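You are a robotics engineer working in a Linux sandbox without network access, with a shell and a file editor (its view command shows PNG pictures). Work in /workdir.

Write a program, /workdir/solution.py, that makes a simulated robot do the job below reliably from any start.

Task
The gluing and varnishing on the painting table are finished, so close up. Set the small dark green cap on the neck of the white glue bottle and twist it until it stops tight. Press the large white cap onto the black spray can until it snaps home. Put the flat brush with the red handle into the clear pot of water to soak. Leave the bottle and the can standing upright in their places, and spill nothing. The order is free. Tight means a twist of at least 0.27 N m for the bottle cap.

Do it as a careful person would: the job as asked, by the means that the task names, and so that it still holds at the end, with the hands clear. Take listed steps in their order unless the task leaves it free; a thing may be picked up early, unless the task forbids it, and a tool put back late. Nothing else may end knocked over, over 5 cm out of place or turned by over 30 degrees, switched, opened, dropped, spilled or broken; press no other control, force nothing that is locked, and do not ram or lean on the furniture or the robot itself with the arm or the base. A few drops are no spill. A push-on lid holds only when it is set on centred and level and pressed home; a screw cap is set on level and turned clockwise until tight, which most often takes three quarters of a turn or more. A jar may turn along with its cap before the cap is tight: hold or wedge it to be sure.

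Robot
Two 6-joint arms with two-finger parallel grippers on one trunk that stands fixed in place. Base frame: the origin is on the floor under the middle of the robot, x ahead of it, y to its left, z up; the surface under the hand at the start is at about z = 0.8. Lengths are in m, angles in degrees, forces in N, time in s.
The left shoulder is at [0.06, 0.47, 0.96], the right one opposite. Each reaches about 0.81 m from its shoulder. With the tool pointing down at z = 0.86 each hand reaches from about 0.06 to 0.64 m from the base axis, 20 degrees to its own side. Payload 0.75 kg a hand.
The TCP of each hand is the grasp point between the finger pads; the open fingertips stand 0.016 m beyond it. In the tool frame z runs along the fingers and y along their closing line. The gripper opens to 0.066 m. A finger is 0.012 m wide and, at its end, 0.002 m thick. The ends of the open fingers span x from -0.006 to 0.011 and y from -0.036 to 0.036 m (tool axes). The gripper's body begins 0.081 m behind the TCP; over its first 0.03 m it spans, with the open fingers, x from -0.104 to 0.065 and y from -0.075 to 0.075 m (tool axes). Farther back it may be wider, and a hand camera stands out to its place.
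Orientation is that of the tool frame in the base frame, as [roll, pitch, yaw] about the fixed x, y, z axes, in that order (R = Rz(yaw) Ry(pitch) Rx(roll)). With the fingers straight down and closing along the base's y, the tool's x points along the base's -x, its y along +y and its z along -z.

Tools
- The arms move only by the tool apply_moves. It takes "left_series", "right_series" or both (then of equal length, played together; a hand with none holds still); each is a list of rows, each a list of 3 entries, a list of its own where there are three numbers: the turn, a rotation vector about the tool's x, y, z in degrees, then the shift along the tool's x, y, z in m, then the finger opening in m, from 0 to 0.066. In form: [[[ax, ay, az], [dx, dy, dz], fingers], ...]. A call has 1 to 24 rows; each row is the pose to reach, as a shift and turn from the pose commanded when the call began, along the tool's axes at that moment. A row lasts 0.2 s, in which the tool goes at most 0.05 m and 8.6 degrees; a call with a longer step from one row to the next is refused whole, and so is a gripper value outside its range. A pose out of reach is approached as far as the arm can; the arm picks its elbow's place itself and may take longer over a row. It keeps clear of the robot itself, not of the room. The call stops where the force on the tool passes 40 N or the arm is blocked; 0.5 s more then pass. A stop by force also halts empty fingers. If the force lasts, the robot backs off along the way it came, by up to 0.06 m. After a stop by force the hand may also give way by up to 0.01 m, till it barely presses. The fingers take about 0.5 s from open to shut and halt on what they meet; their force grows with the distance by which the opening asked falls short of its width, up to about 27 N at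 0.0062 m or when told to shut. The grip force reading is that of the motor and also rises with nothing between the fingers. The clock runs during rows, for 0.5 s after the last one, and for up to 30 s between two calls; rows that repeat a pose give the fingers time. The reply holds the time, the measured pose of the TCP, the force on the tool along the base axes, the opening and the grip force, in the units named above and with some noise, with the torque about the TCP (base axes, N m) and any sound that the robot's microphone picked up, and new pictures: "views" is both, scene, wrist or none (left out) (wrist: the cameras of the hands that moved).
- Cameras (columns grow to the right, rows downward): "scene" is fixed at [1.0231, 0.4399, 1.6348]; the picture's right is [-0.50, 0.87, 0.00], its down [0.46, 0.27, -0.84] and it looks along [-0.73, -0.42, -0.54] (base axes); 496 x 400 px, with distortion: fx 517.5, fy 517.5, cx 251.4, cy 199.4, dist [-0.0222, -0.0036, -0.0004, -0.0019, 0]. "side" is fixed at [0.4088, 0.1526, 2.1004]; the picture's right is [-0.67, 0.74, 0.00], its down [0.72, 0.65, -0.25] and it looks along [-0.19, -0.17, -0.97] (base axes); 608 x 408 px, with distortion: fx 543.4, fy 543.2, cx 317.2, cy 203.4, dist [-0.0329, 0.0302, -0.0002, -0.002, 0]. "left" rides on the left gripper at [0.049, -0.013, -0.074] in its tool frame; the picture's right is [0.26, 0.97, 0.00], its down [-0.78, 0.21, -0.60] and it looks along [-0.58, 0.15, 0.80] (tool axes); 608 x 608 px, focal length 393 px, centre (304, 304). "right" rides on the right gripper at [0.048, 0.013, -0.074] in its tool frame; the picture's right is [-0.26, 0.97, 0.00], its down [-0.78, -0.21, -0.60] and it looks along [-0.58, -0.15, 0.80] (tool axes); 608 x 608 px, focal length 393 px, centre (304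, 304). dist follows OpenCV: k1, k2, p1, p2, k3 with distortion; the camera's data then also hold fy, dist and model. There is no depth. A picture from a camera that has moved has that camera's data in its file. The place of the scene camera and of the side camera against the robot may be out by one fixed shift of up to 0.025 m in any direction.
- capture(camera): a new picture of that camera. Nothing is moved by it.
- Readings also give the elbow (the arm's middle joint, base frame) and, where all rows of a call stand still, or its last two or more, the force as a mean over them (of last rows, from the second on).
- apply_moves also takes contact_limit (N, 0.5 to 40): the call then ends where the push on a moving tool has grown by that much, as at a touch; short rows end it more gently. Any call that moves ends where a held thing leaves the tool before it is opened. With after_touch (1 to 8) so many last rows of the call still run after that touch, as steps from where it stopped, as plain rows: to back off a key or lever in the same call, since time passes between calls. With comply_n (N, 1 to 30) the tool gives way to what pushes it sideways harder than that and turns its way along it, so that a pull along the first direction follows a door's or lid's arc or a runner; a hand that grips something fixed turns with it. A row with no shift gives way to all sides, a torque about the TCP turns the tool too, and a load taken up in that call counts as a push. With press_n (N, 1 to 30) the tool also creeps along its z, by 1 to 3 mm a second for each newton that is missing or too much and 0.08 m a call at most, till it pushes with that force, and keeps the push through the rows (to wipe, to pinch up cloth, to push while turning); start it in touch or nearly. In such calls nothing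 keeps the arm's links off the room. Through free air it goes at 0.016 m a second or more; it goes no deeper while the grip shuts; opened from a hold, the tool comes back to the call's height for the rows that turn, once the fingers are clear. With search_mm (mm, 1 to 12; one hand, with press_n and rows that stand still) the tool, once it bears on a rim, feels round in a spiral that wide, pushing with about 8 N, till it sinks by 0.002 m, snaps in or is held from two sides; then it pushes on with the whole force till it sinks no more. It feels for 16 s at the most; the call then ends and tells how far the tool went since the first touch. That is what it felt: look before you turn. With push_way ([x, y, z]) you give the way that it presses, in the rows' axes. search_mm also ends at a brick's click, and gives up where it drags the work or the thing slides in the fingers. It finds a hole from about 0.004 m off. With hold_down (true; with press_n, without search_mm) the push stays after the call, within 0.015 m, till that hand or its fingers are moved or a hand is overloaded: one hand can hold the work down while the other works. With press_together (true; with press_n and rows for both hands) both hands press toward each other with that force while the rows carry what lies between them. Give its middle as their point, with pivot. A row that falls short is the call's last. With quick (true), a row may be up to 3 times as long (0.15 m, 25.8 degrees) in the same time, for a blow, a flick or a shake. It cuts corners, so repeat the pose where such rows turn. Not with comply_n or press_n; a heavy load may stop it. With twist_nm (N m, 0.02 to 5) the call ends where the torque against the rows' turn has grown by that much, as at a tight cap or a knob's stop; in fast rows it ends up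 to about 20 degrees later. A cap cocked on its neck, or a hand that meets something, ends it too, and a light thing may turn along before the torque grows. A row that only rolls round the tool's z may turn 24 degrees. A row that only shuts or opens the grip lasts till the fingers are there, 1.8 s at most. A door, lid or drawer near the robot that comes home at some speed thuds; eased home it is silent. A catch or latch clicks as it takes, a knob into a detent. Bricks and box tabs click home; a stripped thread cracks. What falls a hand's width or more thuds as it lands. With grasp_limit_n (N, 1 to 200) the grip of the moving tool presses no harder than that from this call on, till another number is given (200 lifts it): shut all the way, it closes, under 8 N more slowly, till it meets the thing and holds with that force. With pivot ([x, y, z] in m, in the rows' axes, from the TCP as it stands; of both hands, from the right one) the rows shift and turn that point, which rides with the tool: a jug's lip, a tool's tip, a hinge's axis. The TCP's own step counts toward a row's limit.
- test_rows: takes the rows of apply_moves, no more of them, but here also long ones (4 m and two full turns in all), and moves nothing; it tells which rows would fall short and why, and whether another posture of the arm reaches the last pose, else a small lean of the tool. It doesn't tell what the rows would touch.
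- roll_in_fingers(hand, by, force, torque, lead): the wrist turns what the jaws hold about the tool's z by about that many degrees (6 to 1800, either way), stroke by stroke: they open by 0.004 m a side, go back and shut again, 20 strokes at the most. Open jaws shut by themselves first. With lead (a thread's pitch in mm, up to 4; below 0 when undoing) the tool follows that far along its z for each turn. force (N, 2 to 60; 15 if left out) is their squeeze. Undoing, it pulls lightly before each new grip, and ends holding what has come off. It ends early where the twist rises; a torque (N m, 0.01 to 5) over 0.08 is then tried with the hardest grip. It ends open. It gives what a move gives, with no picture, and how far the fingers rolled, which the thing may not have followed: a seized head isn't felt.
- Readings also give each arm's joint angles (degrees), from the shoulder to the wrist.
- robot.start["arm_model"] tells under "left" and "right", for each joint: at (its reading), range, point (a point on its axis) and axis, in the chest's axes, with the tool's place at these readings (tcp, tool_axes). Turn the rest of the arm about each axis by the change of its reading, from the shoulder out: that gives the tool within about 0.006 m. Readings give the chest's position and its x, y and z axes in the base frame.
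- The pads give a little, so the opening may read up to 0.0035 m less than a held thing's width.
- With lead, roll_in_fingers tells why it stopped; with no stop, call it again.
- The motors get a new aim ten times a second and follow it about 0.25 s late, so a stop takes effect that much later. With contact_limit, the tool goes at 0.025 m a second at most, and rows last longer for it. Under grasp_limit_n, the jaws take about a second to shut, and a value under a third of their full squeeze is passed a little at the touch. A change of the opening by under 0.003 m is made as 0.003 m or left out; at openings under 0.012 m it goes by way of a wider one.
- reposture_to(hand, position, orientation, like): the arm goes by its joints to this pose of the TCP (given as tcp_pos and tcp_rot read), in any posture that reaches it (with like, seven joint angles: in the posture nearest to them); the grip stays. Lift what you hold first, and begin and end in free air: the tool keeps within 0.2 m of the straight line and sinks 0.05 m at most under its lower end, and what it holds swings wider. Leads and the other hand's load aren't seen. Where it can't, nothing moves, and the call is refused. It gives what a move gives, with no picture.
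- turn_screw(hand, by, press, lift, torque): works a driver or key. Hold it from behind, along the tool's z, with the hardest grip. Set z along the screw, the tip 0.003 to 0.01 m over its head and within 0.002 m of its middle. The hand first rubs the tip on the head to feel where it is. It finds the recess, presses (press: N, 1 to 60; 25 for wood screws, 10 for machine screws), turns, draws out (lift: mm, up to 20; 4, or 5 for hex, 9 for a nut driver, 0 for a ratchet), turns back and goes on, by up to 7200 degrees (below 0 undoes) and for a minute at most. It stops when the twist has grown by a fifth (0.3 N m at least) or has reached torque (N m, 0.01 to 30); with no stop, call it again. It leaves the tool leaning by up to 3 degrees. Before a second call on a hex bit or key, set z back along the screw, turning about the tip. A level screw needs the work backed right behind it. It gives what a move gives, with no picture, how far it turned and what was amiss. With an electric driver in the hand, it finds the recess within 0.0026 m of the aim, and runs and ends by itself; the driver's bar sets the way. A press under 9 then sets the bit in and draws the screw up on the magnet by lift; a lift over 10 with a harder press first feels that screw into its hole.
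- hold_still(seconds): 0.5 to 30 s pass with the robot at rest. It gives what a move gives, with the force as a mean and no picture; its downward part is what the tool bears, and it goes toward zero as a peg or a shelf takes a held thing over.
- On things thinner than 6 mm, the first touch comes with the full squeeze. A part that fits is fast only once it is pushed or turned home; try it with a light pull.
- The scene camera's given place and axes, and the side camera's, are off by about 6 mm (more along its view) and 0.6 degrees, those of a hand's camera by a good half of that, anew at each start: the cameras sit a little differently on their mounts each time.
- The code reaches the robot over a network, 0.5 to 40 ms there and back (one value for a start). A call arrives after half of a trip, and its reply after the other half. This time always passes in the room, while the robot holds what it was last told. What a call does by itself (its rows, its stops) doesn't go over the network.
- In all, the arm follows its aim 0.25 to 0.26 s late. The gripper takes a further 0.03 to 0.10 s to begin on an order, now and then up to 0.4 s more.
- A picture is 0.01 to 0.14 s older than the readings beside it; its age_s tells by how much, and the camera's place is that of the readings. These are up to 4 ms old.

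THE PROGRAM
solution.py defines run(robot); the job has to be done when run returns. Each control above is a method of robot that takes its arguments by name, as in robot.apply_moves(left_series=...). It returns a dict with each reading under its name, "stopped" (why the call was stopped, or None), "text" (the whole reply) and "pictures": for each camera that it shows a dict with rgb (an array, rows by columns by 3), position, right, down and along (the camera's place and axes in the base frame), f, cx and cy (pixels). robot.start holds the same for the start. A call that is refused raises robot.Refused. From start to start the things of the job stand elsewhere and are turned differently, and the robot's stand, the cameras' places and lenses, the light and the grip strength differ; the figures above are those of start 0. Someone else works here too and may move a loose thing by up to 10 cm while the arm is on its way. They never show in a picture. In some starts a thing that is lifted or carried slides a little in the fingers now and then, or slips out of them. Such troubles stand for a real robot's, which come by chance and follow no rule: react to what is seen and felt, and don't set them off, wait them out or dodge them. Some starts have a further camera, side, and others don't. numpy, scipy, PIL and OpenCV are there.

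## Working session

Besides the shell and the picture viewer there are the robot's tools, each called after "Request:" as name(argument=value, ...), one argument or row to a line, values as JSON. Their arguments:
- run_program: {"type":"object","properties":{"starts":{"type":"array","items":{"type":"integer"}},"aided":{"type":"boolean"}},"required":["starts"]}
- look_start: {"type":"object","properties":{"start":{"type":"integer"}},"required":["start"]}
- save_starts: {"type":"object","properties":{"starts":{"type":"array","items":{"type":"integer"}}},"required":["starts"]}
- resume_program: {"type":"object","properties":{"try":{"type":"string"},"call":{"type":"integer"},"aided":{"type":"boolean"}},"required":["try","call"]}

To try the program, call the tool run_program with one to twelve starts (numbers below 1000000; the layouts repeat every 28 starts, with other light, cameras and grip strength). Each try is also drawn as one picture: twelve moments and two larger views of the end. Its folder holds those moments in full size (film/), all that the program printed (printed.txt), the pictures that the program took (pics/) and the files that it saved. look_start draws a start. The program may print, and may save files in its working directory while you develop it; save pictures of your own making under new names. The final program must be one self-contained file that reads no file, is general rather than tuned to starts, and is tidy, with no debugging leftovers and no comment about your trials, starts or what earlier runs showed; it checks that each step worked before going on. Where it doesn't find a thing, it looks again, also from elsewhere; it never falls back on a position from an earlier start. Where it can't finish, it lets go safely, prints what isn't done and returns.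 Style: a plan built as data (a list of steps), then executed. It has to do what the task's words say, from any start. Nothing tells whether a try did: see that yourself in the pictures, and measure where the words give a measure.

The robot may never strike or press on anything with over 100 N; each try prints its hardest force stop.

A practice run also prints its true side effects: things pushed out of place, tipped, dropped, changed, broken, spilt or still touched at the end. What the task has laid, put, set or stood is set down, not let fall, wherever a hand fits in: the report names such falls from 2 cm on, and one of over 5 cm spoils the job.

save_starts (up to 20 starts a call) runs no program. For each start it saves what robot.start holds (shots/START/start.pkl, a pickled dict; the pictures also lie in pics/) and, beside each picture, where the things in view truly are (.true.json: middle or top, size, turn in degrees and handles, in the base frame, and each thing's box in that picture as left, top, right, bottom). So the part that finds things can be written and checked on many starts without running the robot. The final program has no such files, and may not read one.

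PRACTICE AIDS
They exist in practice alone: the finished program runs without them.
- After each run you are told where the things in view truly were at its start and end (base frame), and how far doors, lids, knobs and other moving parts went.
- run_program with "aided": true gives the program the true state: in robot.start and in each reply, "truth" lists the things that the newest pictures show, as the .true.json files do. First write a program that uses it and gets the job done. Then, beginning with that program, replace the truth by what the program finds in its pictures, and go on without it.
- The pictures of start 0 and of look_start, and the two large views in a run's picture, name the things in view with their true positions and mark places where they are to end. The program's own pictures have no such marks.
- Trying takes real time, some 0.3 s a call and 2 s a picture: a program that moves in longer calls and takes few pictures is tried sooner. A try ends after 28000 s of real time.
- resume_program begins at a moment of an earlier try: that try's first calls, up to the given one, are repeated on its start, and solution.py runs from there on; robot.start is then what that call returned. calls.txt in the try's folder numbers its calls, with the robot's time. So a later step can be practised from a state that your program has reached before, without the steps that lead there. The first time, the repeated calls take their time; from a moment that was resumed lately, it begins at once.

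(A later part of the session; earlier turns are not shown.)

```bash
cd /workdir/dev; cat src/1_geometry.py src/2_arm.py
```

```text
"""Close up the painting table: cap the spray can and the glue bottle, and put the brush to soak.

The hand cameras survey the table, which also calibrates both arms. Each thing is then found by
fitting its outline to the pictures, and looked at again from close by before it is touched.
Lengths are in metres, angles in degrees, forces in newtons.
"""
from contextlib import suppress
from copy import copy
from dataclasses import dataclass, replace
from functools import cache
from itertools import combinations, cycle, islice, product

import cv2
import numpy as np
from scipy.spatial import cKDTree
from scipy.spatial.transform import Rotation

TABLE = 0.8
UP = np.array([0.0, 0.0, 1.0])


class Trouble(Exception):
    """A step did not work."""


# ---------------------------------------------------------------- geometry

def unit(v):
    return v / np.maximum(np.linalg.norm(v, axis=-1, keepdims=True), 1e-12)


def turn(axis, degrees):
    """Rotation matrices about the x, y or z axis."""
    angle = np.radians(degrees)
    k = 'xyz'.index(axis)
    i, j = (k + 1) % 3, (k + 2) % 3
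    R = np.zeros(np.shape(angle) + (3, 3))
    R[..., k, k] = 1
    R[..., i, i] = R[..., j, j] = np.cos(angle)
    R[..., j, i], R[..., i, j] = np.sin(angle), -np.sin(angle)
    return R


def from_rotvec(v):
    return Rotation.from_rotvec(v, degrees=True).as_matrix()


def to_rotvec(R):
    return Rotation.from_matrix(R).as_rotvec(degrees=True)


def swing(a, b):
    """The least rotation that takes direction a to direction b."""
    return Rotation.align_vectors([b], [a])[0].as_matrix()


def angle_between(a, b):
    return np.degrees(np.arccos(np.clip(unit(a) @ unit(b), -1, 1)))


def bearing(v):
    return np.degrees(np.arctan2(v[1], v[0]))


def pointing(heading, tilt=0.0, roll=0.0):
    """Tool axes: fingers down, leant by tilt toward heading, then rolled about themselves."""
    return turn('z', heading) @ turn('y', 180 - tilt) @ turn('z', roll)


class Pose:
    """A place p with axes R; both may have a leading batch axis."""

    def __init__(self, p=(0, 0, 0), R=np.eye(3)):
        self.p, self.R = np.array(p, float), np.array(R, float)

    @property
    def axis(self):
        return self.R[..., 2]

    def __call__(self, points):
        """Take an array of points from this frame into its parent."""
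        return np.asarray(points) @ self.R.swapaxes(-1, -2) + self.p[..., None, :]

    def __matmul__(self, other):
        return Pose(self.p + self.R @ other.p, self.R @ other.R)

    def inverse(self):
        return Pose(-self.R.T @ self.p, self.R.T)

    def shifted(self, shift):
        return Pose(self.p + shift, self.R)

    def over(self, point):
        """The same pose, shifted level until it is straight over or under a point."""
        return self.shifted((point - self.p) * [1, 1, 0])

    def nudged(self, six):
        """Shift and turn along the pose's own axes."""
        return self @ Pose(six[:3], from_rotvec(six[3:]))

    def offset_to(self, other):
        """The shift and turn, along the pose's own axes, that lead to another pose."""
        step = self.inverse() @ other
        return np.r_[step.p, to_rotvec(step.R)]


def jacobian(function, x, step=1e-3):
    value = function(x)
    return value, np.stack([(function(x + d) - value) / step for d in np.eye(len(x)) * step], -1)


def robust_step(x, residual, slope, scale, noise):
    """One Gauss-Newton step that ignores residuals far over scale; x has a unit normal prior."""
    weight = 1 / (1 + (residual / scale) ** 2) ** 2 / noise ** 2
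    normal = slope.T @ (slope * weight[:, None]) + np.eye(len(x))
    return x - np.linalg.solve(normal, slope.T @ (weight * residual) + x)


def block(near, far, spacing=0.009):
    """Points on a solid between two rectangles, each given as (x0, x1, y0, y1, z)."""
    near, far = np.array(near), np.array(far)
    span = np.maximum(near[[1, 3]] - near[[0, 2]], far[[1, 3]] - far[[0, 2]])
    counts = np.ceil(np.abs(np.r_[span, far[4] - near[4]]) / spacing).astype(int) + 1
    grid = np.stack(np.meshgrid(*[np.linspace(0, 1, n) for n in counts]), -1).reshape(-1, 3)
    u, v, w = grid[((grid == 0) | (grid == 1)).any(1)].T
    x0, x1, y0, y1, z = (near + w[:, None] * (far - near)).T
    return np.c_[x0 + u * (x1 - x0), y0 + v * (y1 - y0), z]


# ---------------------------------------------------------------- the arms

UPPER_ARM, ELBOW_OFFSET, FOREARM, HAND_LENGTH = 0.3, 0.06, 0.3, 0.1997
LINK_RADIUS = 0.035
JOINT_LOW = np.array([-170, -98, 8, -165, -98, -165])
JOINT_HIGH = np.array([170, 65, 172, 165, 120, 165])
FRICTION_BAND = np.array([0.04, 0.85, 0.2, 0.08, 0.2, 0.06])  # how far a joint trails its command
JOINT_LEVERS = np.radians([0.6, 0.6, 0.5, 0.2, 0.25, 0.12])  # the hand's travel for each degree
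WRIST_TO_TOOL = turn('y', 90)
STRAIGHT_WRIST = 12  # within this bend of the wrist, rows cannot steer the arm
FULLY_OPEN = 0.066
PLATFORM_EDGE, PLATFORM_TOP = 0.195, 0.825
LEAST_ROOM, AMPLE_ROOM, SAFE_ROOM = 0.007, 0.025, 0.05

# The hand in its tool frame: finger rail, motor, the two cameras and the wrist.
HAND_BODY = np.vstack([block((*face, z0), (*face, z1), 0.012) for face, z0, z1 in [
    ((-0.017, 0.021, -0.076, 0.076), -0.097, -0.073),
    ((-0.040, 0.018, -0.020, 0.020), -0.135, -0.097),
    ((-0.115, -0.060, -0.023, 0.023), -0.140, -0.095),
    ((0.042, 0.063, -0.027, 0.027), -0.093, -0.070),
    ((-0.022, 0.022, -0.022, 0.022), -0.200, -0.135)]])
# One finger, with its pad in the plane y = 0.
FINGER_BASE = (-0.021, 0.021, 0.0, 0.032)
FINGER = np.vstack([block((*FINGER_BASE, -0.05), (-0.003, 0.007, 0.0, 0.002, 0.016)),
                    block((*FINGER_BASE, -0.073), (*FINGER_BASE, -0.05), 0.012)])
FINGER_OUTLINE = np.array([[13.7, 15.45, -15.2], [7.4, 2.1, 16.0], [7.4, 0.07, 16.0],
                           [-2.3, -0.04, 15.85], [-17.15, 4.05, -25.2]]) / 1000
PAD_MIDDLE, PAD_END, PAD_TIP = np.array([[0.0025, 0.0, z] for z in (0.0, 0.009, 0.0115)])


def both_fingers(points, opening):
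    """Points of one finger, placed on both sides of the jaws."""
    one = points + [0, opening / 2, 0]
    return [one, one * [1, -1, 1]]


class Arm:
    """One arm. Its joint angles q are the true ones: the readings plus the calibrated offsets."""

    def __init__(self, robot, name):
        self.robot, self.name = robot, name
        self.side = 1 if name == 'left' else -1
        self.shoulder = np.array([0.06, 0.47 * self.side, 0.96])
        self.offsets = np.zeros(6)
        self.opening = FULLY_OPEN
        self.reports = ''  # the words of its replies
        self.held = self.hold = None  # the thing in the jaws and its pose in the tool frame
        self.read(robot.start)
        self.command = self.reading
        self.slack = np.zeros(6)  # where each command stands within its joint's friction band
        self.camera_as_read = self.frames(self.reading)[0].inverse() @ camera_pose(
            robot.start['pictures'][name])
        self.camera = self.camera_as_read

    # Kinematics

    def frames(self, q):
        """The tool's pose, the elbow and the wrist centre at these joint angles."""
        q = np.moveaxis(np.asarray(q, float), -1, 0)
        waist = turn('z', -self.side * q[0])
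        elbow = self.shoulder + waist @ turn('y', q[1]) @ [ELBOW_OFFSET, 0, UPPER_ARM]
        forearm = waist @ turn('y', q[1] + q[2] - 90)
        wrist = elbow + FOREARM * forearm[..., 0]
        R = (forearm @ turn('x', -self.side * q[3]) @ turn('y', q[4])
             @ turn('x', -self.side * q[5]) @ WRIST_TO_TOOL)
        return Pose(wrist + HAND_LENGTH * R[..., 2], R), elbow, wrist

    def solve(self, pose, near=None):
        """Joint angles for a pose, with the wrist bent the way that is nearer to near, or None."""
        near = [0, 0, 0, 0, 90, 0] if near is None else near
        x, y, z = pose.p - HAND_LENGTH * pose.axis - self.shoulder
        upper, kink = np.hypot(UPPER_ARM, ELBOW_OFFSET), np.arctan2(ELBOW_OFFSET, UPPER_ARM)
        cosine = (x * x + y * y + z * z - upper ** 2 - FOREARM ** 2) / (2 * upper * FOREARM)
        if abs(cosine) > 0.97:
            return None
        bend = np.arccos(cosine)
        lean = np.arctan2(np.hypot(x, y), z) - np.arctan2(
            FOREARM * np.sin(bend), upper + FOREARM * cosine)
        waist, shoulder, elbow = np.degrees([np.arctan2(y, x), lean - kink, bend + kink])
        M = (turn('z', waist) @ turn('y', shoulder + elbow - 90)).T @ pose.R @ WRIST_TO_TOOL.T
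        choices = [np.r_[waist, shoulder, elbow, np.degrees([
            np.arctan2(s * M[1, 0], -s * M[2, 0]), s * np.arccos(np.clip(M[0, 0], -1, 1)),
            np.arctan2(s * M[0, 1], s * M[0, 2])])] for s in (1, -1)]
        choices = np.array(choices) * [-self.side, 1, 1, -self.side, 1, -self.side]
        q = min(choices, key=lambda q: np.abs(q - near)[3:5].sum())
        return q if np.all(q >= JOINT_LOW) and np.all(q <= JOINT_HIGH) else None

    def sharpen(self, q, pose):
        """Refine coarse joint readings with the finer reading of the tool's pose."""
        weight = np.array([2e4, 2e4, 2e4, 30, 30, 30])
        error, slope = jacobian(lambda a: weight * pose.offset_to(self.frames(a)[0]), q)
        return q - np.linalg.solve(slope.T @ slope + 30 * np.eye(6), slope.T @ error)

    def line(self, start, goal, spacing=0.01):
        """Joint angles along a straight move from posture start to pose goal, or None."""
        origin = self.frames(start)[0]
        six = origin.offset_to(goal)
        count = int(max(np.linalg.norm(six[:3]) / spacing, np.linalg.norm(six[3:]) / 3)) + 1
        path = [start]
        for k in range(1, count + 1):
            q = self.solve(origin.nudged(six * k / count), path[-1])
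            if q is None or np.abs(q - path[-1]).max() > 25:
                return None
            path.append(q)

    def at_ease(self, q):
        """Whether postures keep away from the joints' limits and from a straight wrist or elbow."""
        return bool(np.all((q > JOINT_LOW + [6, 6, 22, 6, 6, 6]) & (q < JOINT_HIGH - 6))
                    and np.all(np.abs(q[..., 4]) > STRAIGHT_WRIST + 3))

    def stopovers(self, start, goal):
        """Easy postures in front of the robot, round the way between two others and above it."""
        dice, count = np.random.default_rng(0), 250
        share, scale = dice.uniform([-0.3, 0.1], [1.3, 1.8], (count, 2)).T[..., None]
        scatter = dice.normal([0, -12, 2, 0, 8, 0], [8, 9, 10, 15, 15, 25], (count, 6))
        return [q for q in start + share.clip(0, 1) * (goal - start) + scale * scatter
                if self.at_ease(q) and q[1] > -40 and q[2] < 125 and self.frames(q)[0].p[0] > 0.2]

    def link_points(self, q):
        """Points along the middle of the upper arm and the forearm."""
        _, elbow, wrist = self.frames(q)
        share = np.linspace(0, 1, 12)[:, None]
        elbow, wrist = elbow[..., None, :], wrist[..., None, :]
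        return np.concatenate([elbow + share * (end - elbow) for end in (self.shoulder, wrist)], -2)

    # Readings

    def read(self, reply):
        def get(key):
            return np.array(reply[f'{self.name}_{key}'], float)
        R = Rotation.from_euler('xyz', get('tcp_rot'), degrees=True).as_matrix()
        self.reading = self.sharpen(np.delete(get('joint angles'), 2), Pose(get('tcp_pos'), R))
        self.width = float(get('gripper_width'))
        self.force, self.moment = get('wrist_force'), get('moment')

    @property
    def q(self):
        return self.reading + self.offsets

    @property
    def pose(self):
        return self.frames(self.q)[0]

    @property
    def load(self):
        """Points of the held thing in the tool frame."""
        return self.hold(self.held.shape.points) if self.held else np.zeros((0, 3))

    def is_empty(self):
        return self.width < 0.005

    # Motion

    def note(self, reply, command=None):
        """Take in the reply to a move, and the joint command that it ended on if that is known."""
        lag = lag_before = self.command - self.reading
        self.read(reply)
        self.reports += reply['text']
        if command is not None and not reply['stopped']:
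            lag = np.clip(command - self.reading, -3, 3)
        self.command = self.reading + lag
        self.slack = np.clip(self.slack + lag - lag_before, -FRICTION_BAND, FRICTION_BAND)

    def play(self, commands, **options):
        """Send up to 24 joint commands as rows."""
        base = self.frames(self.command)[0]
        steps = [base.offset_to(self.frames(command)[0]) for command in commands]
        rows = [[six[3:].tolist(), six[:3].tolist(), self.opening] for six in steps]
        reply = self.robot.apply_moves(**{f'{self.name}_series': rows}, **options)
        self.note(reply, None if 'press_n' in options else commands[-1])
        if reply['stopped']:
            raise Trouble(reply['stopped'])

    def reposture(self, q):
        """Go to a posture by the joints."""
        command = self.command + q - self.q
        pose = self.frames(command)[0]
        reply = self.robot.reposture_to(
            hand=self.name, position=pose.p.tolist(), like=np.insert(command, 2, 0).tolist(),
            orientation=Rotation.from_matrix(pose.R).as_euler('xyz', degrees=True).tolist())
        self.note(reply, command)
        if reply['stopped'] or np.abs(self.q - q).max() > 15:
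            raise Trouble(f'the {self.name} arm did not get to its new posture')

    def follow(self, path, pace=1.0):
        """Move along a path of postures, easing in and out and leading each joint's friction."""
        path = np.vstack([self.q, path[1:]])
        tool = self.frames(path)[0]
        turned = np.linalg.norm(to_rotvec(tool.R[:-1].swapaxes(1, 2) @ tool.R[1:]), axis=1)
        moved = np.linalg.norm(np.diff(tool.p, axis=0), axis=1)
        swung = np.abs(np.diff(path, axis=0)).max(1)
        rows = np.max([moved / 0.018, turned / 4.2, swung / 5], axis=0) / pace
        rows = np.r_[0, np.cumsum(rows + 1e-9)]
        phase = np.linspace(0, 1, int(rows[-1]) + 2)
        marks = rows[-1] * (phase - 0.6 * np.sin(2 * np.pi * phase) / (2 * np.pi))
        postures = np.stack([np.interp(marks, rows, joint) for joint in path.T], 1)
        aims, slack = [self.q + self.slack], self.slack
        for previous, q in zip(postures, postures[1:]):
            slack = np.clip(slack + 8 * (q - previous), -FRICTION_BAND, FRICTION_BAND)
            aims.append(q + slack)
        for first in range(0, len(aims) - 1, 24):
            part = np.array(aims[first:first + 25])
            self.play(self.command + part[1:] - part[0])
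            if np.linalg.norm(self.frames(part[-1])[0].p - self.pose.p) > 0.045:
                raise Trouble(f'the {self.name} arm fell short')

    def sweep(self, path):
        """Follow a long path, which may lead through postures with a straight wrist."""
        straight = np.abs(path[:, 4]) < STRAIGHT_WRIST
        first = np.r_[straight, True].argmax()
        if first > 1:
            self.follow(path[:first])
        if first < len(path):
            last = first + np.r_[~straight[first:-1], True].argmax()
            self.reposture(path[last])
            if last < len(path) - 1:
                self.sweep(path[last:])

    def slide(self, goal, pace=1.0):
        """Move straight to a pose."""
        path = self.line(self.q, goal)
        if path is None:
            raise Trouble(f'the {self.name} arm cannot make the move')
        self.follow(path, pace)

    def reach(self, goal, pace=1.0, tolerance=0.002):
        """Move straight to a pose through free air and settle there.

        A hand that hangs low gets further attempts. The big joints stick too much for fine moves,
        so the wrist takes out the last sideways error, with a little roll that works it loose.
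        """
        for attempt in range(1, 7):
            self.slide(goal, pace)
            miss = goal.p - self.pose.p
            if np.linalg.norm(miss) < 0.002 or (attempt >= 3 and miss[2] < 0.0035):
                break
        for _ in range(4):
            pose, _, wrist = self.frames(self.q)
            if np.linalg.norm(np.cross(goal.p - pose.p, pose.axis)) < tolerance:
                break
            R = swing(pose.axis, unit(goal.p - wrist)) @ pose.R
            q = self.solve(Pose(wrist + HAND_LENGTH * R[:, 2], R), self.q)
            if q is not None:
                self.follow([self.q, q + [0, 0, 0, 0, 0, 3.5], q])

    def jaws(self, opening):
        self.opening = opening
        self.play([self.command] * 3)

    def clockwise(self, degrees):
        """The change of the joints that turns the tool clockwise about its fingers."""
        return np.array([0, 0, 0, 0, 0, -self.side * degrees])

    def roll(self, degrees):
        for _ in range(2):
            self.play(np.linspace(self.command, self.command + self.clockwise(degrees / 2), 9)[1:])

    def press(self, force, rows=8, change=0.0):
        """Push straight down, while the joints' commands change by so much."""
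        commands = np.linspace(self.command, self.command + change, rows + 1)[1:]
        self.play(commands, press_n=force, push_way=(-self.frames(self.command)[0].R[2]).tolist())

    def press_until(self, done, forces):
        """Push down harder and harder, taking back what the soft joints give way to the side."""
        start = self.pose
        for force in forces:
            q = self.solve(Pose(self.pose.p, start.R).over(start.p), self.q)
            self.press(force, change=0.0 if q is None else q - self.q)
            if done():
                return True
        return False

    def lower_to_touch(self):
        """Go down until the hand or its load bears on something."""
        for _ in range(8):
            height = self.pose.p[2]
            self.press(2, 24)
            if height - self.pose.p[2] < 0.01:
                return


@dataclass
class Move:
    """Poses to pass through, the posture at the first of them, and the room on the way."""
    poses: list
    posture: np.ndarray
    room: float
    score: float = 0.0


class Obstacles:
    """What an arm has to keep clear of: the things, the other arm and the furniture."""

    def __init__(self, arm, clouds, other, opening, load):
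        self.arm, self.ends = arm, np.vstack([*both_fingers(FINGER, opening), load])
        other_hand = other.pose(np.vstack([HAND_BODY, *both_fingers(FINGER, other.width)]))
        self.solids = cKDTree(np.vstack([other_hand, *clouds]), balanced_tree=False)
        self.links = cKDTree(other.link_points(other.q))

    def gaps(self, points, radius=0.0):
        """How far balls round these points are from the nearest obstacle, up to the safe margin."""
        solids, links = (
            tree.query(points, distance_upper_bound=SAFE_ROOM + girth)[0] - girth
            for tree, girth in ((self.solids, radius), (self.links, radius + LINK_RADIUS)))
        return np.minimum(solids, links).clip(None, SAFE_ROOM)

    @staticmethod
    def headroom(points):
        """Each point's distance from the table top and from the robot's platform."""
        beyond = np.maximum(points[..., [0, 2]] - [PLATFORM_EDGE, PLATFORM_TOP], 0)
        return np.minimum(points[..., 2] - TABLE, np.linalg.norm(beyond, axis=-1))

    def clearance(self, path, dip=0.0, stride=1):
        """The room that arm, hand and load have at each posture of a path.

        The fingers and the load may come closer to the table by dip.
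        """
        tool, links = self.arm.frames(path)[0], self.arm.link_points(path)
        body, ends = tool(HAND_BODY[::stride]), tool(self.ends[::stride])
        return np.min([room.min(1) for room in (
            self.gaps(body), self.gaps(ends), self.gaps(links, LINK_RADIUS), self.headroom(body),
            self.headroom(ends) + dip, self.headroom(links) - LINK_RADIUS)], axis=0)

    def rate(self, poses, near, needed):
        """The straight move through poses, if the arm can make it with the needed room."""
        arm = self.arm
        last = arm.solve(poses[-1], near)
        if last is None or not arm.at_ease(last) or self.clearance([last], 0.03, 5) <= needed:
            return None
        path = [arm.solve(poses[0], near)]
        for pose in poses[1:]:
            leg = None if path[-1] is None else arm.line(path[-1], pose, 0.025)
            path.extend([None] if leg is None else leg[1:])
        if path[-1] is None or not arm.at_ease(np.array(path)):
            return None
        reserve = 0.0007 * (min(q[2] for q in path) - 20)  # a stretched arm is clumsy
        for stride in (7, 1):
            room = min(reserve, self.clearance(path, 0.03, stride).min())
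            if room <= needed:
                return None
        return Move(poses, path[0], room)

    def choose(self, options, near=None, least=LEAST_ROOM):
        """Of (cost, poses) pairs, take a cheap one with ample room."""
        best = None
        for cost, poses in sorted(options, key=lambda option: option[0]):
            needed = max(least, best.score + cost) if best else least
            if needed >= AMPLE_ROOM:
                break
            move = self.rate(poses, near, needed)
            if move:
                best = replace(move, score=min(move.room, AMPLE_ROOM) - cost)
        if best is None:
            raise Trouble(f'the {self.arm.name} hand has no room to work')
        return best

    def way_up(self, q, high):
        """Postures straight up from q that lose no room: all if high, else up to the most room."""
        pose, path = self.arm.frames(q)[0], [q]
        for height in np.arange(0.02, 0.25, 0.02):
            q = self.arm.solve(pose.shifted(height * UP), path[-1])
            if q is None or np.abs(q - path[-1]).max() > 15 or abs(q[4]) < STRAIGHT_WRIST + 3:
                break
            path.append(q)
        room = self.clearance(path).clip(None, 0.04)
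        room = room[np.minimum.accumulate(room) > room[0] - 0.003]
        return path[:len(room) if high else room.argmax() + 1]

    def way_across(self, start, goal, wanted):
        """A short path with the wanted room between two postures, by way of stopovers; or None."""
        def span(change):
            return np.linalg.norm(change * JOINT_LEVERS, axis=-1)

        def leg(i, j):
            return np.linspace(stops[i], stops[j], int(lengths[i, j] / 0.015) + 2)

        @cache
        def is_free(i, j):
            path = leg(i, j)
            from_ends = span(path[:, None] - stops[:2])
            needed = np.minimum(wanted, (at_ends + 3 * wanted * from_ends).min(1))
            return all(np.all(self.clearance(path[::k], stride=k) >= needed[::k]) for k in (5, 1))

        stops = np.array([start, goal, *self.arm.stopovers(start, goal)])
        lengths, at_ends = span(stops[:, None] - stops), self.clearance(stops[:2]) - 0.003
        costs = lengths[0, :, None] + lengths + lengths[1] + 0.3 * (lengths > 0)
        detours = np.transpose(np.unravel_index(costs.argsort(None), costs.shape)).tolist()
        for i, j in islice(((i, j) for i, j in detours if is_free(0, i) and is_free(j, 1)), 100):
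            if is_free(i, j):
                return [*leg(0, i), *leg(i, j), *leg(j, 1)]
        return None

    def route(self, goal):
        """A path from the present posture to goal that keeps well clear between its ends."""
        for wanted, high in product((0.035, 0.02, 0.01), (False, True)):
            rise, descent = self.way_up(self.arm.q, high), self.way_up(goal, high)[::-1]
            across = self.way_across(rise[-1], descent[0], wanted)
            if across:
                return np.array([*rise, *across, *descent])
        raise Trouble(f'the {self.arm.name} arm has no clear way')


def camera_pose(picture):
    axes = np.array([picture['right'], picture['down'], picture['along']], float).T
    return Pose(picture['position'], Rotation.from_matrix(axes).as_matrix())
```

```bash
cd /workdir/dev; cat src/5_things.py src/6_scene.py
```

```text
# ---------------------------------------------------------------- the things

class Round:
    """A round thing about its z axis. Profile and rings are (radius, height) pairs in mm."""

    yaws, fewest, leeway, inertia = [0], 50, 0, 0

    def __init__(self, profile, rings, clear=False, false_tilt=0):
        self.profile, self.rings, self.clear = np.array(profile) / 1000, rings, clear
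        self.false_tilt = false_tilt  # the tilt that highlights on a rounded edge can feign
        self.marks = [self.circle(r, z, min(0.003, r / 8)) for r, z in np.array(rings) / 1000]
        self.radius, self.height = self.profile.max(0)
        section = np.vstack([[0, 0], self.profile, [0, self.height]])
        line = polyline(np.insert(section, 1, 0, axis=1), 0.006)[0]
        self.points = np.vstack([self.circle(r, z, 0.006)[0]
                                 for r, z in np.vstack([line[:, ::2], self.profile])])

    @staticmethod
    def circle(radius, height, spacing):
        angle = np.linspace(0, 2 * np.pi, int(2 * np.pi * radius / spacing) + 4, endpoint=False)
        c, s = np.cos(angle), np.sin(angle)
        return np.c_[radius * c, radius * s, height + 0 * c], np.c_[-s, c, 0 * c]

    def radius_at(self, height):
        return np.interp(height, self.profile[:, 1], self.profile[:, 0], left=0, right=0)

    def with_cap(self, cap, height):
        """This shape under a cap that has its lower edge at a height."""
        def stack(own, added):
            return [(r, z) for r, z in own if z < edge - 1] + [(r, z + edge) for r, z in added]

        edge, waist = 1000 * height, (1000 * self.radius_at(height - 0.002), -0.5)
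        return Round(stack(1000 * self.profile, [waist, *1000 * cap.profile]),
                     stack(self.rings, cap.rings))

    def width_at(self, tool):
        """How wide the thing is between the fingers of a tool that is placed in its frame."""
        return 2 * self.radius_at(tool([[0, 0, 0], [0, 0, 0.015]])[:, 2]).max()

    @staticmethod
    def has_colour(views, pose):
        return True

    def outline(self, eye):
        """Points and tangents of the rings and of the silhouette, as far as the eye sees them."""
        parts = list(self.marks)
        wall, way = polyline(np.insert(self.profile, 1, 0, axis=1), 0.003)
        graze = (wall[:, 0] + way[:, 0] / way[:, 2] * (eye[2] - wall[:, 2])) / np.hypot(*eye[:2])
        keep = np.abs(graze) < 0.9
        for side in (1, -1):
            R = turn('z', bearing(eye) + side * np.degrees(np.arccos(graze[keep])))
            parts.append([np.einsum('nij,nj->ni', R, v[keep]) for v in (wall, way)])
        points, tangents = (np.vstack(v) for v in zip(*parts))
        if self.clear:
            return points, tangents
        distances = np.geomspace(0.002, 0.2, 20)[:, None]
        sight = points[:, None] + unit(eye - points)[:, None] * distances
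        hidden = np.hypot(sight[..., 0], sight[..., 1]) < self.radius_at(sight[..., 2]) - 0.0004
        return points[~hidden.any(1)], tangents[~hidden.any(1)]


class Brush:
    """The flat brush: x runs from the handle's end to the bristles, and it lies on z = 0."""

    yaws, fewest = range(0, 360, 4), 28  # the fingers may hide all but the handle's end
    clear, height, false_tilt = False, 0.01, 0
    leeway = np.array([0, 0, 0.006, 0, 4, 0])  # one end may rest on something
    inertia = 0.003  # the extra support that it takes to believe in a mm or a degree of slip
    SIDE = np.array([(-97, 1), (-90, 4), (-80, 6.3), (-65, 8), (-50, 8.3), (-35, 7.3), (-20, 5.3),
                     (-12, 5.2), (0, 7), (10, 10.3), (18, 12), (28, 12.3), (95, 12.5)]) / 1000
    INLAY = np.array([(-66.5, 0), (-64, 2.8), (-56, 4.3), (-38, 4.3), (-29, 2.8), (-26, 0)]) / 1000
    FERRULE = np.array([[(x, -11), (x, 11)] for x in (28.5, 59.5)]) / 1000
    RED = np.array([(x, 0, 8) for x in (-20, -10, 0, 10, 20)]) / 1000
    TIP = np.array([0.096, 0, 0.005])

    def __init__(self):
        self.marks = [self.mark([self.SIDE, self.SIDE * [1, -1]], 0.005),
                      self.mark([self.INLAY, self.INLAY * [1, -1], *self.FERRULE], 0.009)]
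        self.points = np.vstack([self.marks[0][0][::2] + [0, 0, z] for z in (-0.004, 0.004)])

    @staticmethod
    def mark(chains, height):
        lines = [polyline(np.insert(chain, 2, height, axis=1), 0.003) for chain in chains]
        return [np.vstack(parts) for parts in zip(*lines)]

    def width_at(self, tool):
        return 2 * np.interp(tool([PAD_TIP])[0, 0], *self.SIDE.T)

    def has_colour(self, views, pose):
        """Whether the handle shows red in the views."""
        spots = [(view, view.project(self.RED, pose)) for view in views]
        red, green, blue = np.vstack([
            view.look_up(view.image, pixels)[view.look_up(view.free, pixels) > 0]
            for view, pixels in spots]).T
        return np.sum((red > 1.6 * green) & (red > 1.6 * blue)) > 0.3 * len(red)

    def outline(self, eye):
        """Points and tangents of the marks; none if seen edge on, where any one edge would fit."""
        edge_on = abs(eye[2] - self.TIP[2]) < 0.008
        return [np.vstack(parts)[:0 if edge_on else None] for parts in zip(*self.marks)]


class BrushOnEdge(Brush):
    """The brush on its narrow side, as it may land after a fall."""

    height = 0.028
    STANCE = Pose([0, 0, 0.012], turn('y', -2.7) @ turn('x', 90))

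    def __init__(self):
        super().__init__()
        self.points = self.STANCE(self.points - [0, 0, 0.005])

    def width_at(self, tool):
        return Brush.height

    def outline(self, eye):
        """The upper edge of the far face, and the lower edge and the ferrule of the near one."""
        near = -0.002 * np.sign(eye[1])
        parts = self.mark([self.SIDE], -near), self.mark([self.SIDE * [1, -1], *self.FERRULE], near)
        points, tangents = (np.vstack(v) for v in zip(*parts))
        return self.STANCE(points), tangents @ self.STANCE.R.T


SHAPES = {
    'bottle': Round([(27, 0), (27.2, 95), (12, 138), (12, 157)],
                    [(27, 0), (27.4, 77.6), (27.4, 87.6), (10.7, 157)]),
    'bottle cap': Round([(15, 0), (15, 17), (13.8, 18)], [(15, 0), (13.8, 18)], false_tilt=7.5),
    'can': Round([(32.5, 0), (32.5, 188), (29, 190), (20, 205), (13.4, 209), (13.4, 213),
                  (6.5, 214), (5.9, 228.8)], [(32, 0), (32.5, 188.2), (13.4, 213), (5.9, 228.8)]),
    'can cap': Round([(33, 0), (31.9, 51.5), (30.5, 54)], [(33.1, 0), (31.4, 52.9)], false_tilt=6),
    'pot': Round([(46.5, 0), (46.5, 97), (43, 106), (42.5, 119)],
                 [(46, 0), (46.2, 40), (42.5, 119)], clear=True),
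    'brush': Brush(),
}
STANCES = {'brush': [SHAPES['brush'], BrushOnEdge()]}  # for things that can lie in several ways


# ---------------------------------------------------------------- finding the things

SCATTER = np.random.default_rng(0).normal(0, 1.5, (2500, 6))  # in standard deviations
CELL = 0.002
GRID = np.stack(np.meshgrid(np.arange(0.15, 0.68, CELL), np.arange(-0.52, 0.52, CELL)), -1)


def shared_edges(views, height):
    """The edge directions, as doubled angles, that the views agree on in a level plane."""
    total, count = 0, 0.5
    for view in views:
        pixels = view.project(np.insert(GRID, 2, TABLE + height, axis=2)).astype(np.float32)
        seen = cv2.erode(view.look_up(view.free, pixels), np.ones((3, 3)))
        flattened = cv2.remap(view.image, pixels, None, cv2.INTER_LINEAR)
        total = total + seen * edge_directions(flattened, 10)
        count = count + seen
    return np.complex64(total / count)


def table_edge(views):
    """The x at which the bright table top begins."""
    strip = np.insert(GRID[np.abs(GRID[:, 0, 1]) < 0.3, :100], 2, TABLE, axis=2)
    shades = []
    for view in views:
        pixels = view.project(strip)
        seen = view.look_up(view.free, pixels)
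        shades.append(np.where(seen, view.look_up(view.image[..., 0], pixels), np.nan))
    profile = np.nanpercentile(shades, 35, axis=(0, 1))
    rise = profile[4:] - profile[:-4]
    return strip[0, np.nonzero(rise > 0.6 * np.nanmax(rise))[0][-1] + 1, 0]


def candidates(shape, views, count=400):
    """Poses for a shape that stands on the table, the likeliest first."""
    fields = [shared_edges(views, points[0, 2]) for points, _ in shape.marks]
    scores = np.zeros((len(shape.yaws), *GRID.shape[:2]), np.float32)
    half = int(np.abs(shape.points[:, :2]).max() / CELL) + 2
    for score, yaw in zip(scores, shape.yaws):
        for field, mark in zip(fields, shape.marks):
            points, tangents = (v @ turn('z', yaw).T for v in mark)
            template = np.zeros((2 * half + 1, 2 * half + 1), np.complex64)
            column, row = np.rint(points[:, :2] / CELL).astype(int).T + half
            np.add.at(template, (row, column), -(tangents @ [1, 1j, 0]) ** 2)
            for part in (np.real, np.imag):
                score += cv2.filter2D(part(field), -1, part(template),
                                      borderType=cv2.BORDER_CONSTANT)
    best = scores.max(0)
    rows, columns = np.nonzero(best == cv2.dilate(best, np.ones((7, 7))))
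    order = np.argsort(-best[rows, columns])[:count]
    return [Pose([*GRID[r, c], TABLE], turn('z', shape.yaws[scores[:, r, c].argmax()]))
            for r, c in zip(rows[order], columns[order])]


def fit_shape(shape, frame, spread, views, offset=Pose(), start=np.zeros(6)):
    """Fit a shape at an offset from a frame, which may be off by spread in its own axes."""
    return fit_outline(shape.outline, lambda x: frame.nudged(x * spread) @ offset, start, views,
                       (16, 10, 6, 4, 3, 2), shape.fewest)


def track(shape, frame, spread, view, offset=Pose()):
    """Fit a shape to one view, starting from the likeliest of many poses round the expected one."""
    points, tangents = (v[::2] for v in shape.outline(((frame @ offset).inverse() @ view.pose).p))
    scattered = Pose(SCATTER[:, :3] * spread[:3], from_rotvec(SCATTER[:, 3:] * spread[3:]))
    pixels, ahead = (view.project(scattered(offset(v)), frame)
                     for v in (points, points + 1e-4 * tangents))
    normals = unit(ahead - pixels) @ [1j, 1]
    scores = (view.look_up(view.grain(), pixels) * normals ** 2).real.sum(1)
    starts = [np.zeros(6), *SCATTER[np.argsort(-scores)[:5]]]
    return best_fit(fit_shape(shape, frame, spread, [view], offset, start) for start in starts)


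def best_fit(fits):
    return max(fits, key=lambda fit: fit[1], default=(None, 0.0))


# ---------------------------------------------------------------- the scene

SURVEY = np.array([[72, 14, 50, -26, 114, -10], [52, -8, 90, -30, 102, -42],
                   [60, -28, 104, -28, 95, -62], [2, -30, 100, 25, 98, -85],
                   [10, 13, 58, 31, 108, -125], [28, 15, 55, 31, 112, 100],
                   [30, -20, 92, 0, 106, 45]], float)
PARKED = SURVEY[-1]
OTHER_ANGLES = np.array([[0, 0, 0, 0, 0, 0], [7, 0, 0, 0, -10, 25], [-7, 0, 0, 0, -10, -25]])
WORK_AREA = block((0.25, 0.55, -0.3, 0.3, 0), (0.25, 0.55, -0.3, 0.3, 0), 0.02)
GLIMPSED, SEEN, SURELY_SEEN = 0.3, 0.42, 0.55  # shares of an outline that have to lie on edges
SMALL_OPENING = 0.048  # for the bottle's neck, its cap and the brush
VANTAGE_SHIFTS = np.array([(x, y, z) for x in np.linspace(-0.15, 0.15, 13)
                           for y in np.linspace(-0.15, 0.15, 13) for z in (0.03, 0.06, 0.1, 0.14)])
VANTAGE_TURNS = [(yaw, pitch) for yaw in (0, 45, -45, 90, -90) for pitch in (0, 25, -25, 50, -50)]
SLIP = np.array([0.005, 0.001, 0.005, 1, 5, 1])  # how a thing may shift and turn in the jaws


def has_moved(before, after, tolerance=0.008):
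    step = before.offset_to(after)
    return np.linalg.norm(step[:3] * [1, 1, 0.5]) > tolerance or np.linalg.norm(step[3:]) > 5


class Thing:
    def __init__(self, name):
        self.name, self.shape = name, SHAPES[name]
        self.pose = None  # while it is held: where it is to be set down
        self.home = None  # where it was before the robot moved it
        self.on_table = True

    @property
    def spread(self):
        """How far it may be from where it was last seen."""
        return np.array([0.006, 0.006, 0.0015, 0, 0, 4 * (len(self.shape.yaws) > 1)])


class Scene:
    """Where the things and the arms are, and how to look for them and get to them."""

    def __init__(self, robot):
        self.robot = robot
        self.arms = self.left, self.right = Arm(robot, 'left'), Arm(robot, 'right')
        self.things = {name: Thing(name) for name in SHAPES}
        self.table_edge = None
        self.angles = cycle(OTHER_ANGLES)

    def bearer(self, thing):
        return next((arm for arm in self.arms if arm.held is thing), None)

    def pose_of(self, thing):
        arm = self.bearer(thing)
        return arm.pose @ arm.hold if arm else thing.pose

    def cloud(self, thing):
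        pose = self.pose_of(thing)
        return pose(thing.shape.points) if pose else WORK_AREA + UP * (TABLE + thing.shape.height)

    def others(self, *things):
        return [other for other in self.things.values() if other not in things]

    def partner(self, arm):
        return self.left if arm is self.right else self.right

    def nearest_arm(self, point):
        return min(self.arms, key=lambda arm: np.linalg.norm(point - arm.shoulder))

    def obstacles(self, arm, *spared, opening=None):
        """What is in an arm's way. The spared things do not count, be they held or not."""
        clouds = [self.cloud(thing) for thing in self.others(arm.held, *spared)]
        load = arm.load[:0] if arm.held in spared else arm.load
        return Obstacles(arm, clouds, self.partner(arm), opening or arm.width, load)

    def travel(self, arm, posture):
        arm.sweep(self.obstacles(arm).route(posture))

    def highest_first(self):
        return sorted(self.arms, key=lambda arm: -arm.pose.p[2])

    def park(self, *arms):
        for arm in arms or self.highest_first():
            if np.abs(arm.q - PARKED).max() > 10:
                self.travel(arm, PARKED)

    # Looking

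    def snap(self, arm):
        view = View(arm, self.robot.capture(camera=arm.name)['pictures'][arm.name])
        view.cover_fingers()
        return view

    def unhidden(self, view, thing):
        """A copy of the view without what stands between the camera and a thing."""
        def distance(other):
            return np.linalg.norm((self.pose_of(other).p - view.pose.p)[:2])

        view, partner = copy(view), self.partner(view.arm)
        view.free = view.free.copy()
        for other in self.others(thing):
            pose = self.pose_of(other)
            if pose and not other.shape.clear and (other is view.arm.held or (
                    thing.pose and other.shape.height > 0.1 and distance(other) < distance(thing))):
                view.cover(other.shape.points, pose)
        if partner.opening == 0:
            for finger in both_fingers(FINGER, partner.width):
                view.cover(finger, partner.pose)
        return view

    def locate(self, thing, views):
        """Find a thing anywhere on the table; tell whether it was seen."""
        views = [self.unhidden(view, thing) for view in views]
        guesses = [guess for guess in candidates(thing.shape, views)
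                   if guess.p[0] > self.table_edge and thing.shape.has_colour(views, guess)][:6]
        last, leeway = [thing.pose] if thing.pose else [], thing.shape.leeway
        for poses, extra, needed in ((last, 0, SURELY_SEEN), (guesses, 0, SURELY_SEEN),
                                     (guesses, leeway, SEEN), (last or guesses, 0, GLIMPSED)):
            fits = [(*fit_shape(shape, pose, thing.spread + extra, views), shape)
                    for shape in STANCES.get(thing.name, [thing.shape]) for pose in poses]
            best = best_fit(fit for fit in fits if thing.shape.has_colour(views, fit[0]))
            if best[1] >= needed:
                thing.pose, _, thing.shape = best
                return True
        return False

    def spot(self, thing, view):
        """Look for a thing close to its place; tell whether it was seen."""
        pose, support = track(thing.shape, thing.pose, thing.spread, self.unhidden(view, thing))
        surprise = sum(has_moved(thing.pose, pose, tolerance) for tolerance in (0.003, 0.008))
        if support < (GLIMPSED, SEEN, SURELY_SEEN)[surprise]:
            return False
        thing.pose = pose
        return True

    def confirm(self, arm, thing):
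        """Make sure that a thing that was just let go stands on the table."""
        if not self.spot(thing, self.snap(arm)):
            self.search([thing])

    def seems_gone(self, thing, view):
        """Whether a view shows a thing's place well enough, but not the thing."""
        view = self.unhidden(view, thing)
        if len(view.trace(thing.shape.outline, thing.pose)[0]) < 100:
            return False
        pose, support = track(thing.shape, thing.pose, thing.spread / 3, view)
        return support <= GLIMPSED or has_moved(thing.pose, pose)

    def look_around(self):
        """Views of the table from both hands, at new angles each time."""
        views, angles = [], next(self.angles)
        for arm in self.arms:
            self.park(self.partner(arm))
            for posture in SURVEY + angles:
                self.travel(arm, posture)
                views.append(self.snap(arm))
        self.park()
        return views

    def locate_all(self, views):
        """Bring the places of all things on the table up to date; return those that were seen."""
        return [thing for thing in self.others(self.left.held, self.right.held)
                if thing.on_table and self.locate(thing, views)]

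    def survey(self):
        """Look at the table from all sides, calibrate the arms and find the things."""
        views = [View(arm, self.robot.start['pictures'][arm.name]) for arm in self.arms]
        views += self.look_around()
        for arm in self.arms:
            calibrate_camera(arm, [view for view in views if view.arm is arm])
        for view in views:
            view.cover_fingers()
        calibrate_joints(self.arms, views)
        self.table_edge = table_edge(views)
        self.locate_all(views)

    def search(self, things):
        """Look all over the table once more for these things."""
        seen = self.locate_all(self.look_around())
        missing = [thing.name for thing in things if thing.on_table and thing not in seen]
        if missing:
            raise Trouble('did not find the ' + ' and the '.join(missing))

    def vantage(self, arm, thing, move, avoid):
        """A posture near a move's start from which the hand's camera sees the top of a thing."""
        mask = View(arm, self.robot.start['pictures'][arm.name])
        mask.cover_fingers(arm.width)
        mask.cover(arm.load, mask.tool)
        goal, shifts, options = move.poses[0], VANTAGE_SHIFTS, []
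        for point in avoid:
            shifts = shifts[np.linalg.norm(goal.p + shifts - point, axis=1) > 0.06]
        top = thing.pose(np.vstack([points[::3] for points, _ in thing.shape.marks
                                    if points[0, 2] > thing.shape.height - 0.045]))
        for yaw, pitch in VANTAGE_TURNS:
            R = turn('z', yaw) @ goal.R @ turn('y', pitch)
            pixels = mask.project((top - goal.p - shifts[:, None]) @ R, mask.tool)
            shares = mask.look_up(mask.free, pixels).mean(1)
            costs = (0.15 * (1 - shares) + 0.2 * np.linalg.norm(shifts, axis=1)
                     + 2e-4 * abs(yaw) + 5e-4 * abs(pitch))
            options += [(cost, [Pose(goal.p + shift, R), goal])
                        for cost, shift in zip(costs[shares > 0.5], shifts[shares > 0.5])]
        return self.obstacles(arm).choose(options, move.posture).posture

    def approach(self, arm, thing, plan):
        """Go close to a thing and make sure of its place.

        plan() gives the move to be made there. Its poses are returned in the thing's frame: those
        of the tool or, if the hand holds something, those of its load.
        """
        missed_from = []
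        for _ in range(6):
            move, before, hold = plan(), thing.pose, arm.hold if arm.held else Pose()
            self.travel(arm, self.vantage(arm, thing, move, missed_from))
            view = self.snap(arm)
            slid = arm.held and self.check_hold(arm, view)
            if not self.spot(thing, view):
                missed_from.append(arm.pose.p)
                if len(missed_from) == 1 and self.partner(arm).opening > 0:
                    self.search([thing])
            elif not slid and not has_moved(before, thing.pose):
                return [before.inverse() @ pose @ hold for pose in move.poses]
        raise Trouble(f'could not make sure where the {thing.name} is')

    # Handling

    def close_on(self, arm, thing, plan, opening):
        """Close the jaws on a thing. plan() gives the poses that lead up to the grasp."""
        if arm.opening != opening:
            arm.jaws(opening)
        *lead, short, grasp = self.approach(arm, thing, plan)
        for pose in (*lead, short):
            arm.reach(thing.pose @ pose, 0.5)
        if not self.spot(thing, self.snap(arm)):
            raise Trouble(f'the {thing.name} is not where it was')
        arm.reach(thing.pose @ short, 0.3, 0.0007)
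        arm.reach(thing.pose @ grasp, 0.25)
        arm.jaws(0.0)
        if not -0.008 < arm.width - thing.shape.width_at(grasp) < 0.005:
            raise Trouble(f'the jaws missed the {thing.name}')

    def pick_up(self, arm, thing, plan, opening, height=0.025):
        self.close_on(arm, thing, plan, opening)
        arm.hold = arm.pose.inverse() @ thing.pose
        self.lift(arm, thing, height)

    def lift(self, arm, thing, height):
        arm.held = thing
        arm.reach(arm.pose.shifted(height * UP), 0.4)
        self.check_hold(arm, self.snap(arm))

    def check_hold(self, arm, view):
        """See how the held thing sits in the jaws now; tell whether it has slid."""
        shape, expected = arm.held.shape, view.tool @ arm.hold

        def merit(fit):
            shift_mm = 1000 * np.linalg.norm(fit[0].p - expected.p)
            return fit[1] - shape.inertia * (shift_mm + angle_between(fit[0].axis, expected.axis))

        level, tilted = (
            max((track(shape, view.tool, SLIP * [k, 1, k, 1, k * give, 1], view, arm.hold)
                 for k in (1, 2.5)), key=merit) for give in (0.02, 1))
        is_tilted = angle_between(tilted[0].axis, level[0].axis) > shape.false_tilt
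        pose, support = max(level, tilted, key=merit) if is_tilted else level
        if support < SEEN or arm.is_empty():
            raise Trouble(f'the {arm.held.name} does not sit properly in the jaws')
        before, arm.hold = arm.hold, view.tool.inverse() @ pose
        return has_moved(before, arm.hold, 0.004)

    def deliver(self, arm, thing, plan):
        """Take the held thing to another one, by way of the two poses that plan() gives."""
        for _ in range(3):
            above, goal = self.approach(arm, thing, plan)
            arm.reach(thing.pose @ above @ arm.hold.inverse(), 0.6)
            view = self.snap(arm)
            if not self.check_hold(arm, view) and not self.seems_gone(thing, view):
                return arm.reach(thing.pose @ goal @ arm.hold.inverse(), 0.3, 0.0007)
        raise Trouble(f'could not line the {arm.held.name} up with the {thing.name}')

    def set_down(self, arm):
        """Lower the held thing to its place on the table and let go of it."""
        thing, place = arm.held, arm.held.pose
        with suppress(Trouble):
            self.check_hold(arm, self.snap(arm))
        goal = place.shifted(0.003 * UP) @ arm.hold.inverse()
        goal.p[2] += max(0, place.p[2] + 0.005 - goal([PAD_TIP])[0, 2])  # spare the fingertips
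        arm.reach(goal, 0.4)
        arm.slide(arm.pose.shifted(-0.005 * UP), 0.15)
        self.let_go(arm, way=UP)
        thing.pose = place

    def let_go(self, arm, distance=0.04, way=None):
        """Open the jaws and draw the fingers back, along their length unless a way is given."""
        start = arm.pose
        if arm.held:
            arm.held.pose = start @ arm.hold
        arm.held = None
        arm.jaws(SMALL_OPENING if arm.width < 0.035 else FULLY_OPEN)
        way = -start.axis if way is None else way
        for inward in (0, 0.4, 1):
            goal = start.shifted(distance * (way + inward * unit(arm.shoulder - start.p)))
            if arm.line(arm.q, goal) is not None:
                return arm.reach(goal, 0.3, 0.005)

    def put_back(self, arm):
        """Take the held thing out of where it is and set it down where it came from."""
        goal = arm.held.pose @ arm.hold.inverse()
        if np.linalg.norm((goal.p - arm.pose.p)[:2]) > 0.02:
            with suppress(Trouble):
                for _ in range(7):
                    if self.obstacles(arm).clearance([arm.q], 0.03) < 0.015:
                        arm.reach(arm.pose.shifted(0.02 * UP), 0.4)
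            move = self.obstacles(arm).choose([(0, [goal.shifted(0.04 * UP), goal])], least=0)
            self.travel(arm, move.posture)
        self.set_down(arm)

    def make_safe(self):
        """Empty both hands without dropping anything, and take them out of the way."""
        for arm in self.highest_first():
            if arm.held and not arm.is_empty():
                with suppress(Trouble):
                    self.put_back(arm)
            if arm.held and not arm.is_empty():
                with suppress(Trouble):
                    arm.lower_to_touch()
            if arm.is_empty():
                arm.held = None
            if arm.opening == 0 or self.obstacles(arm).clearance([arm.q]) < 0.015:
                self.let_go(arm, 0.06)
        self.park()
```

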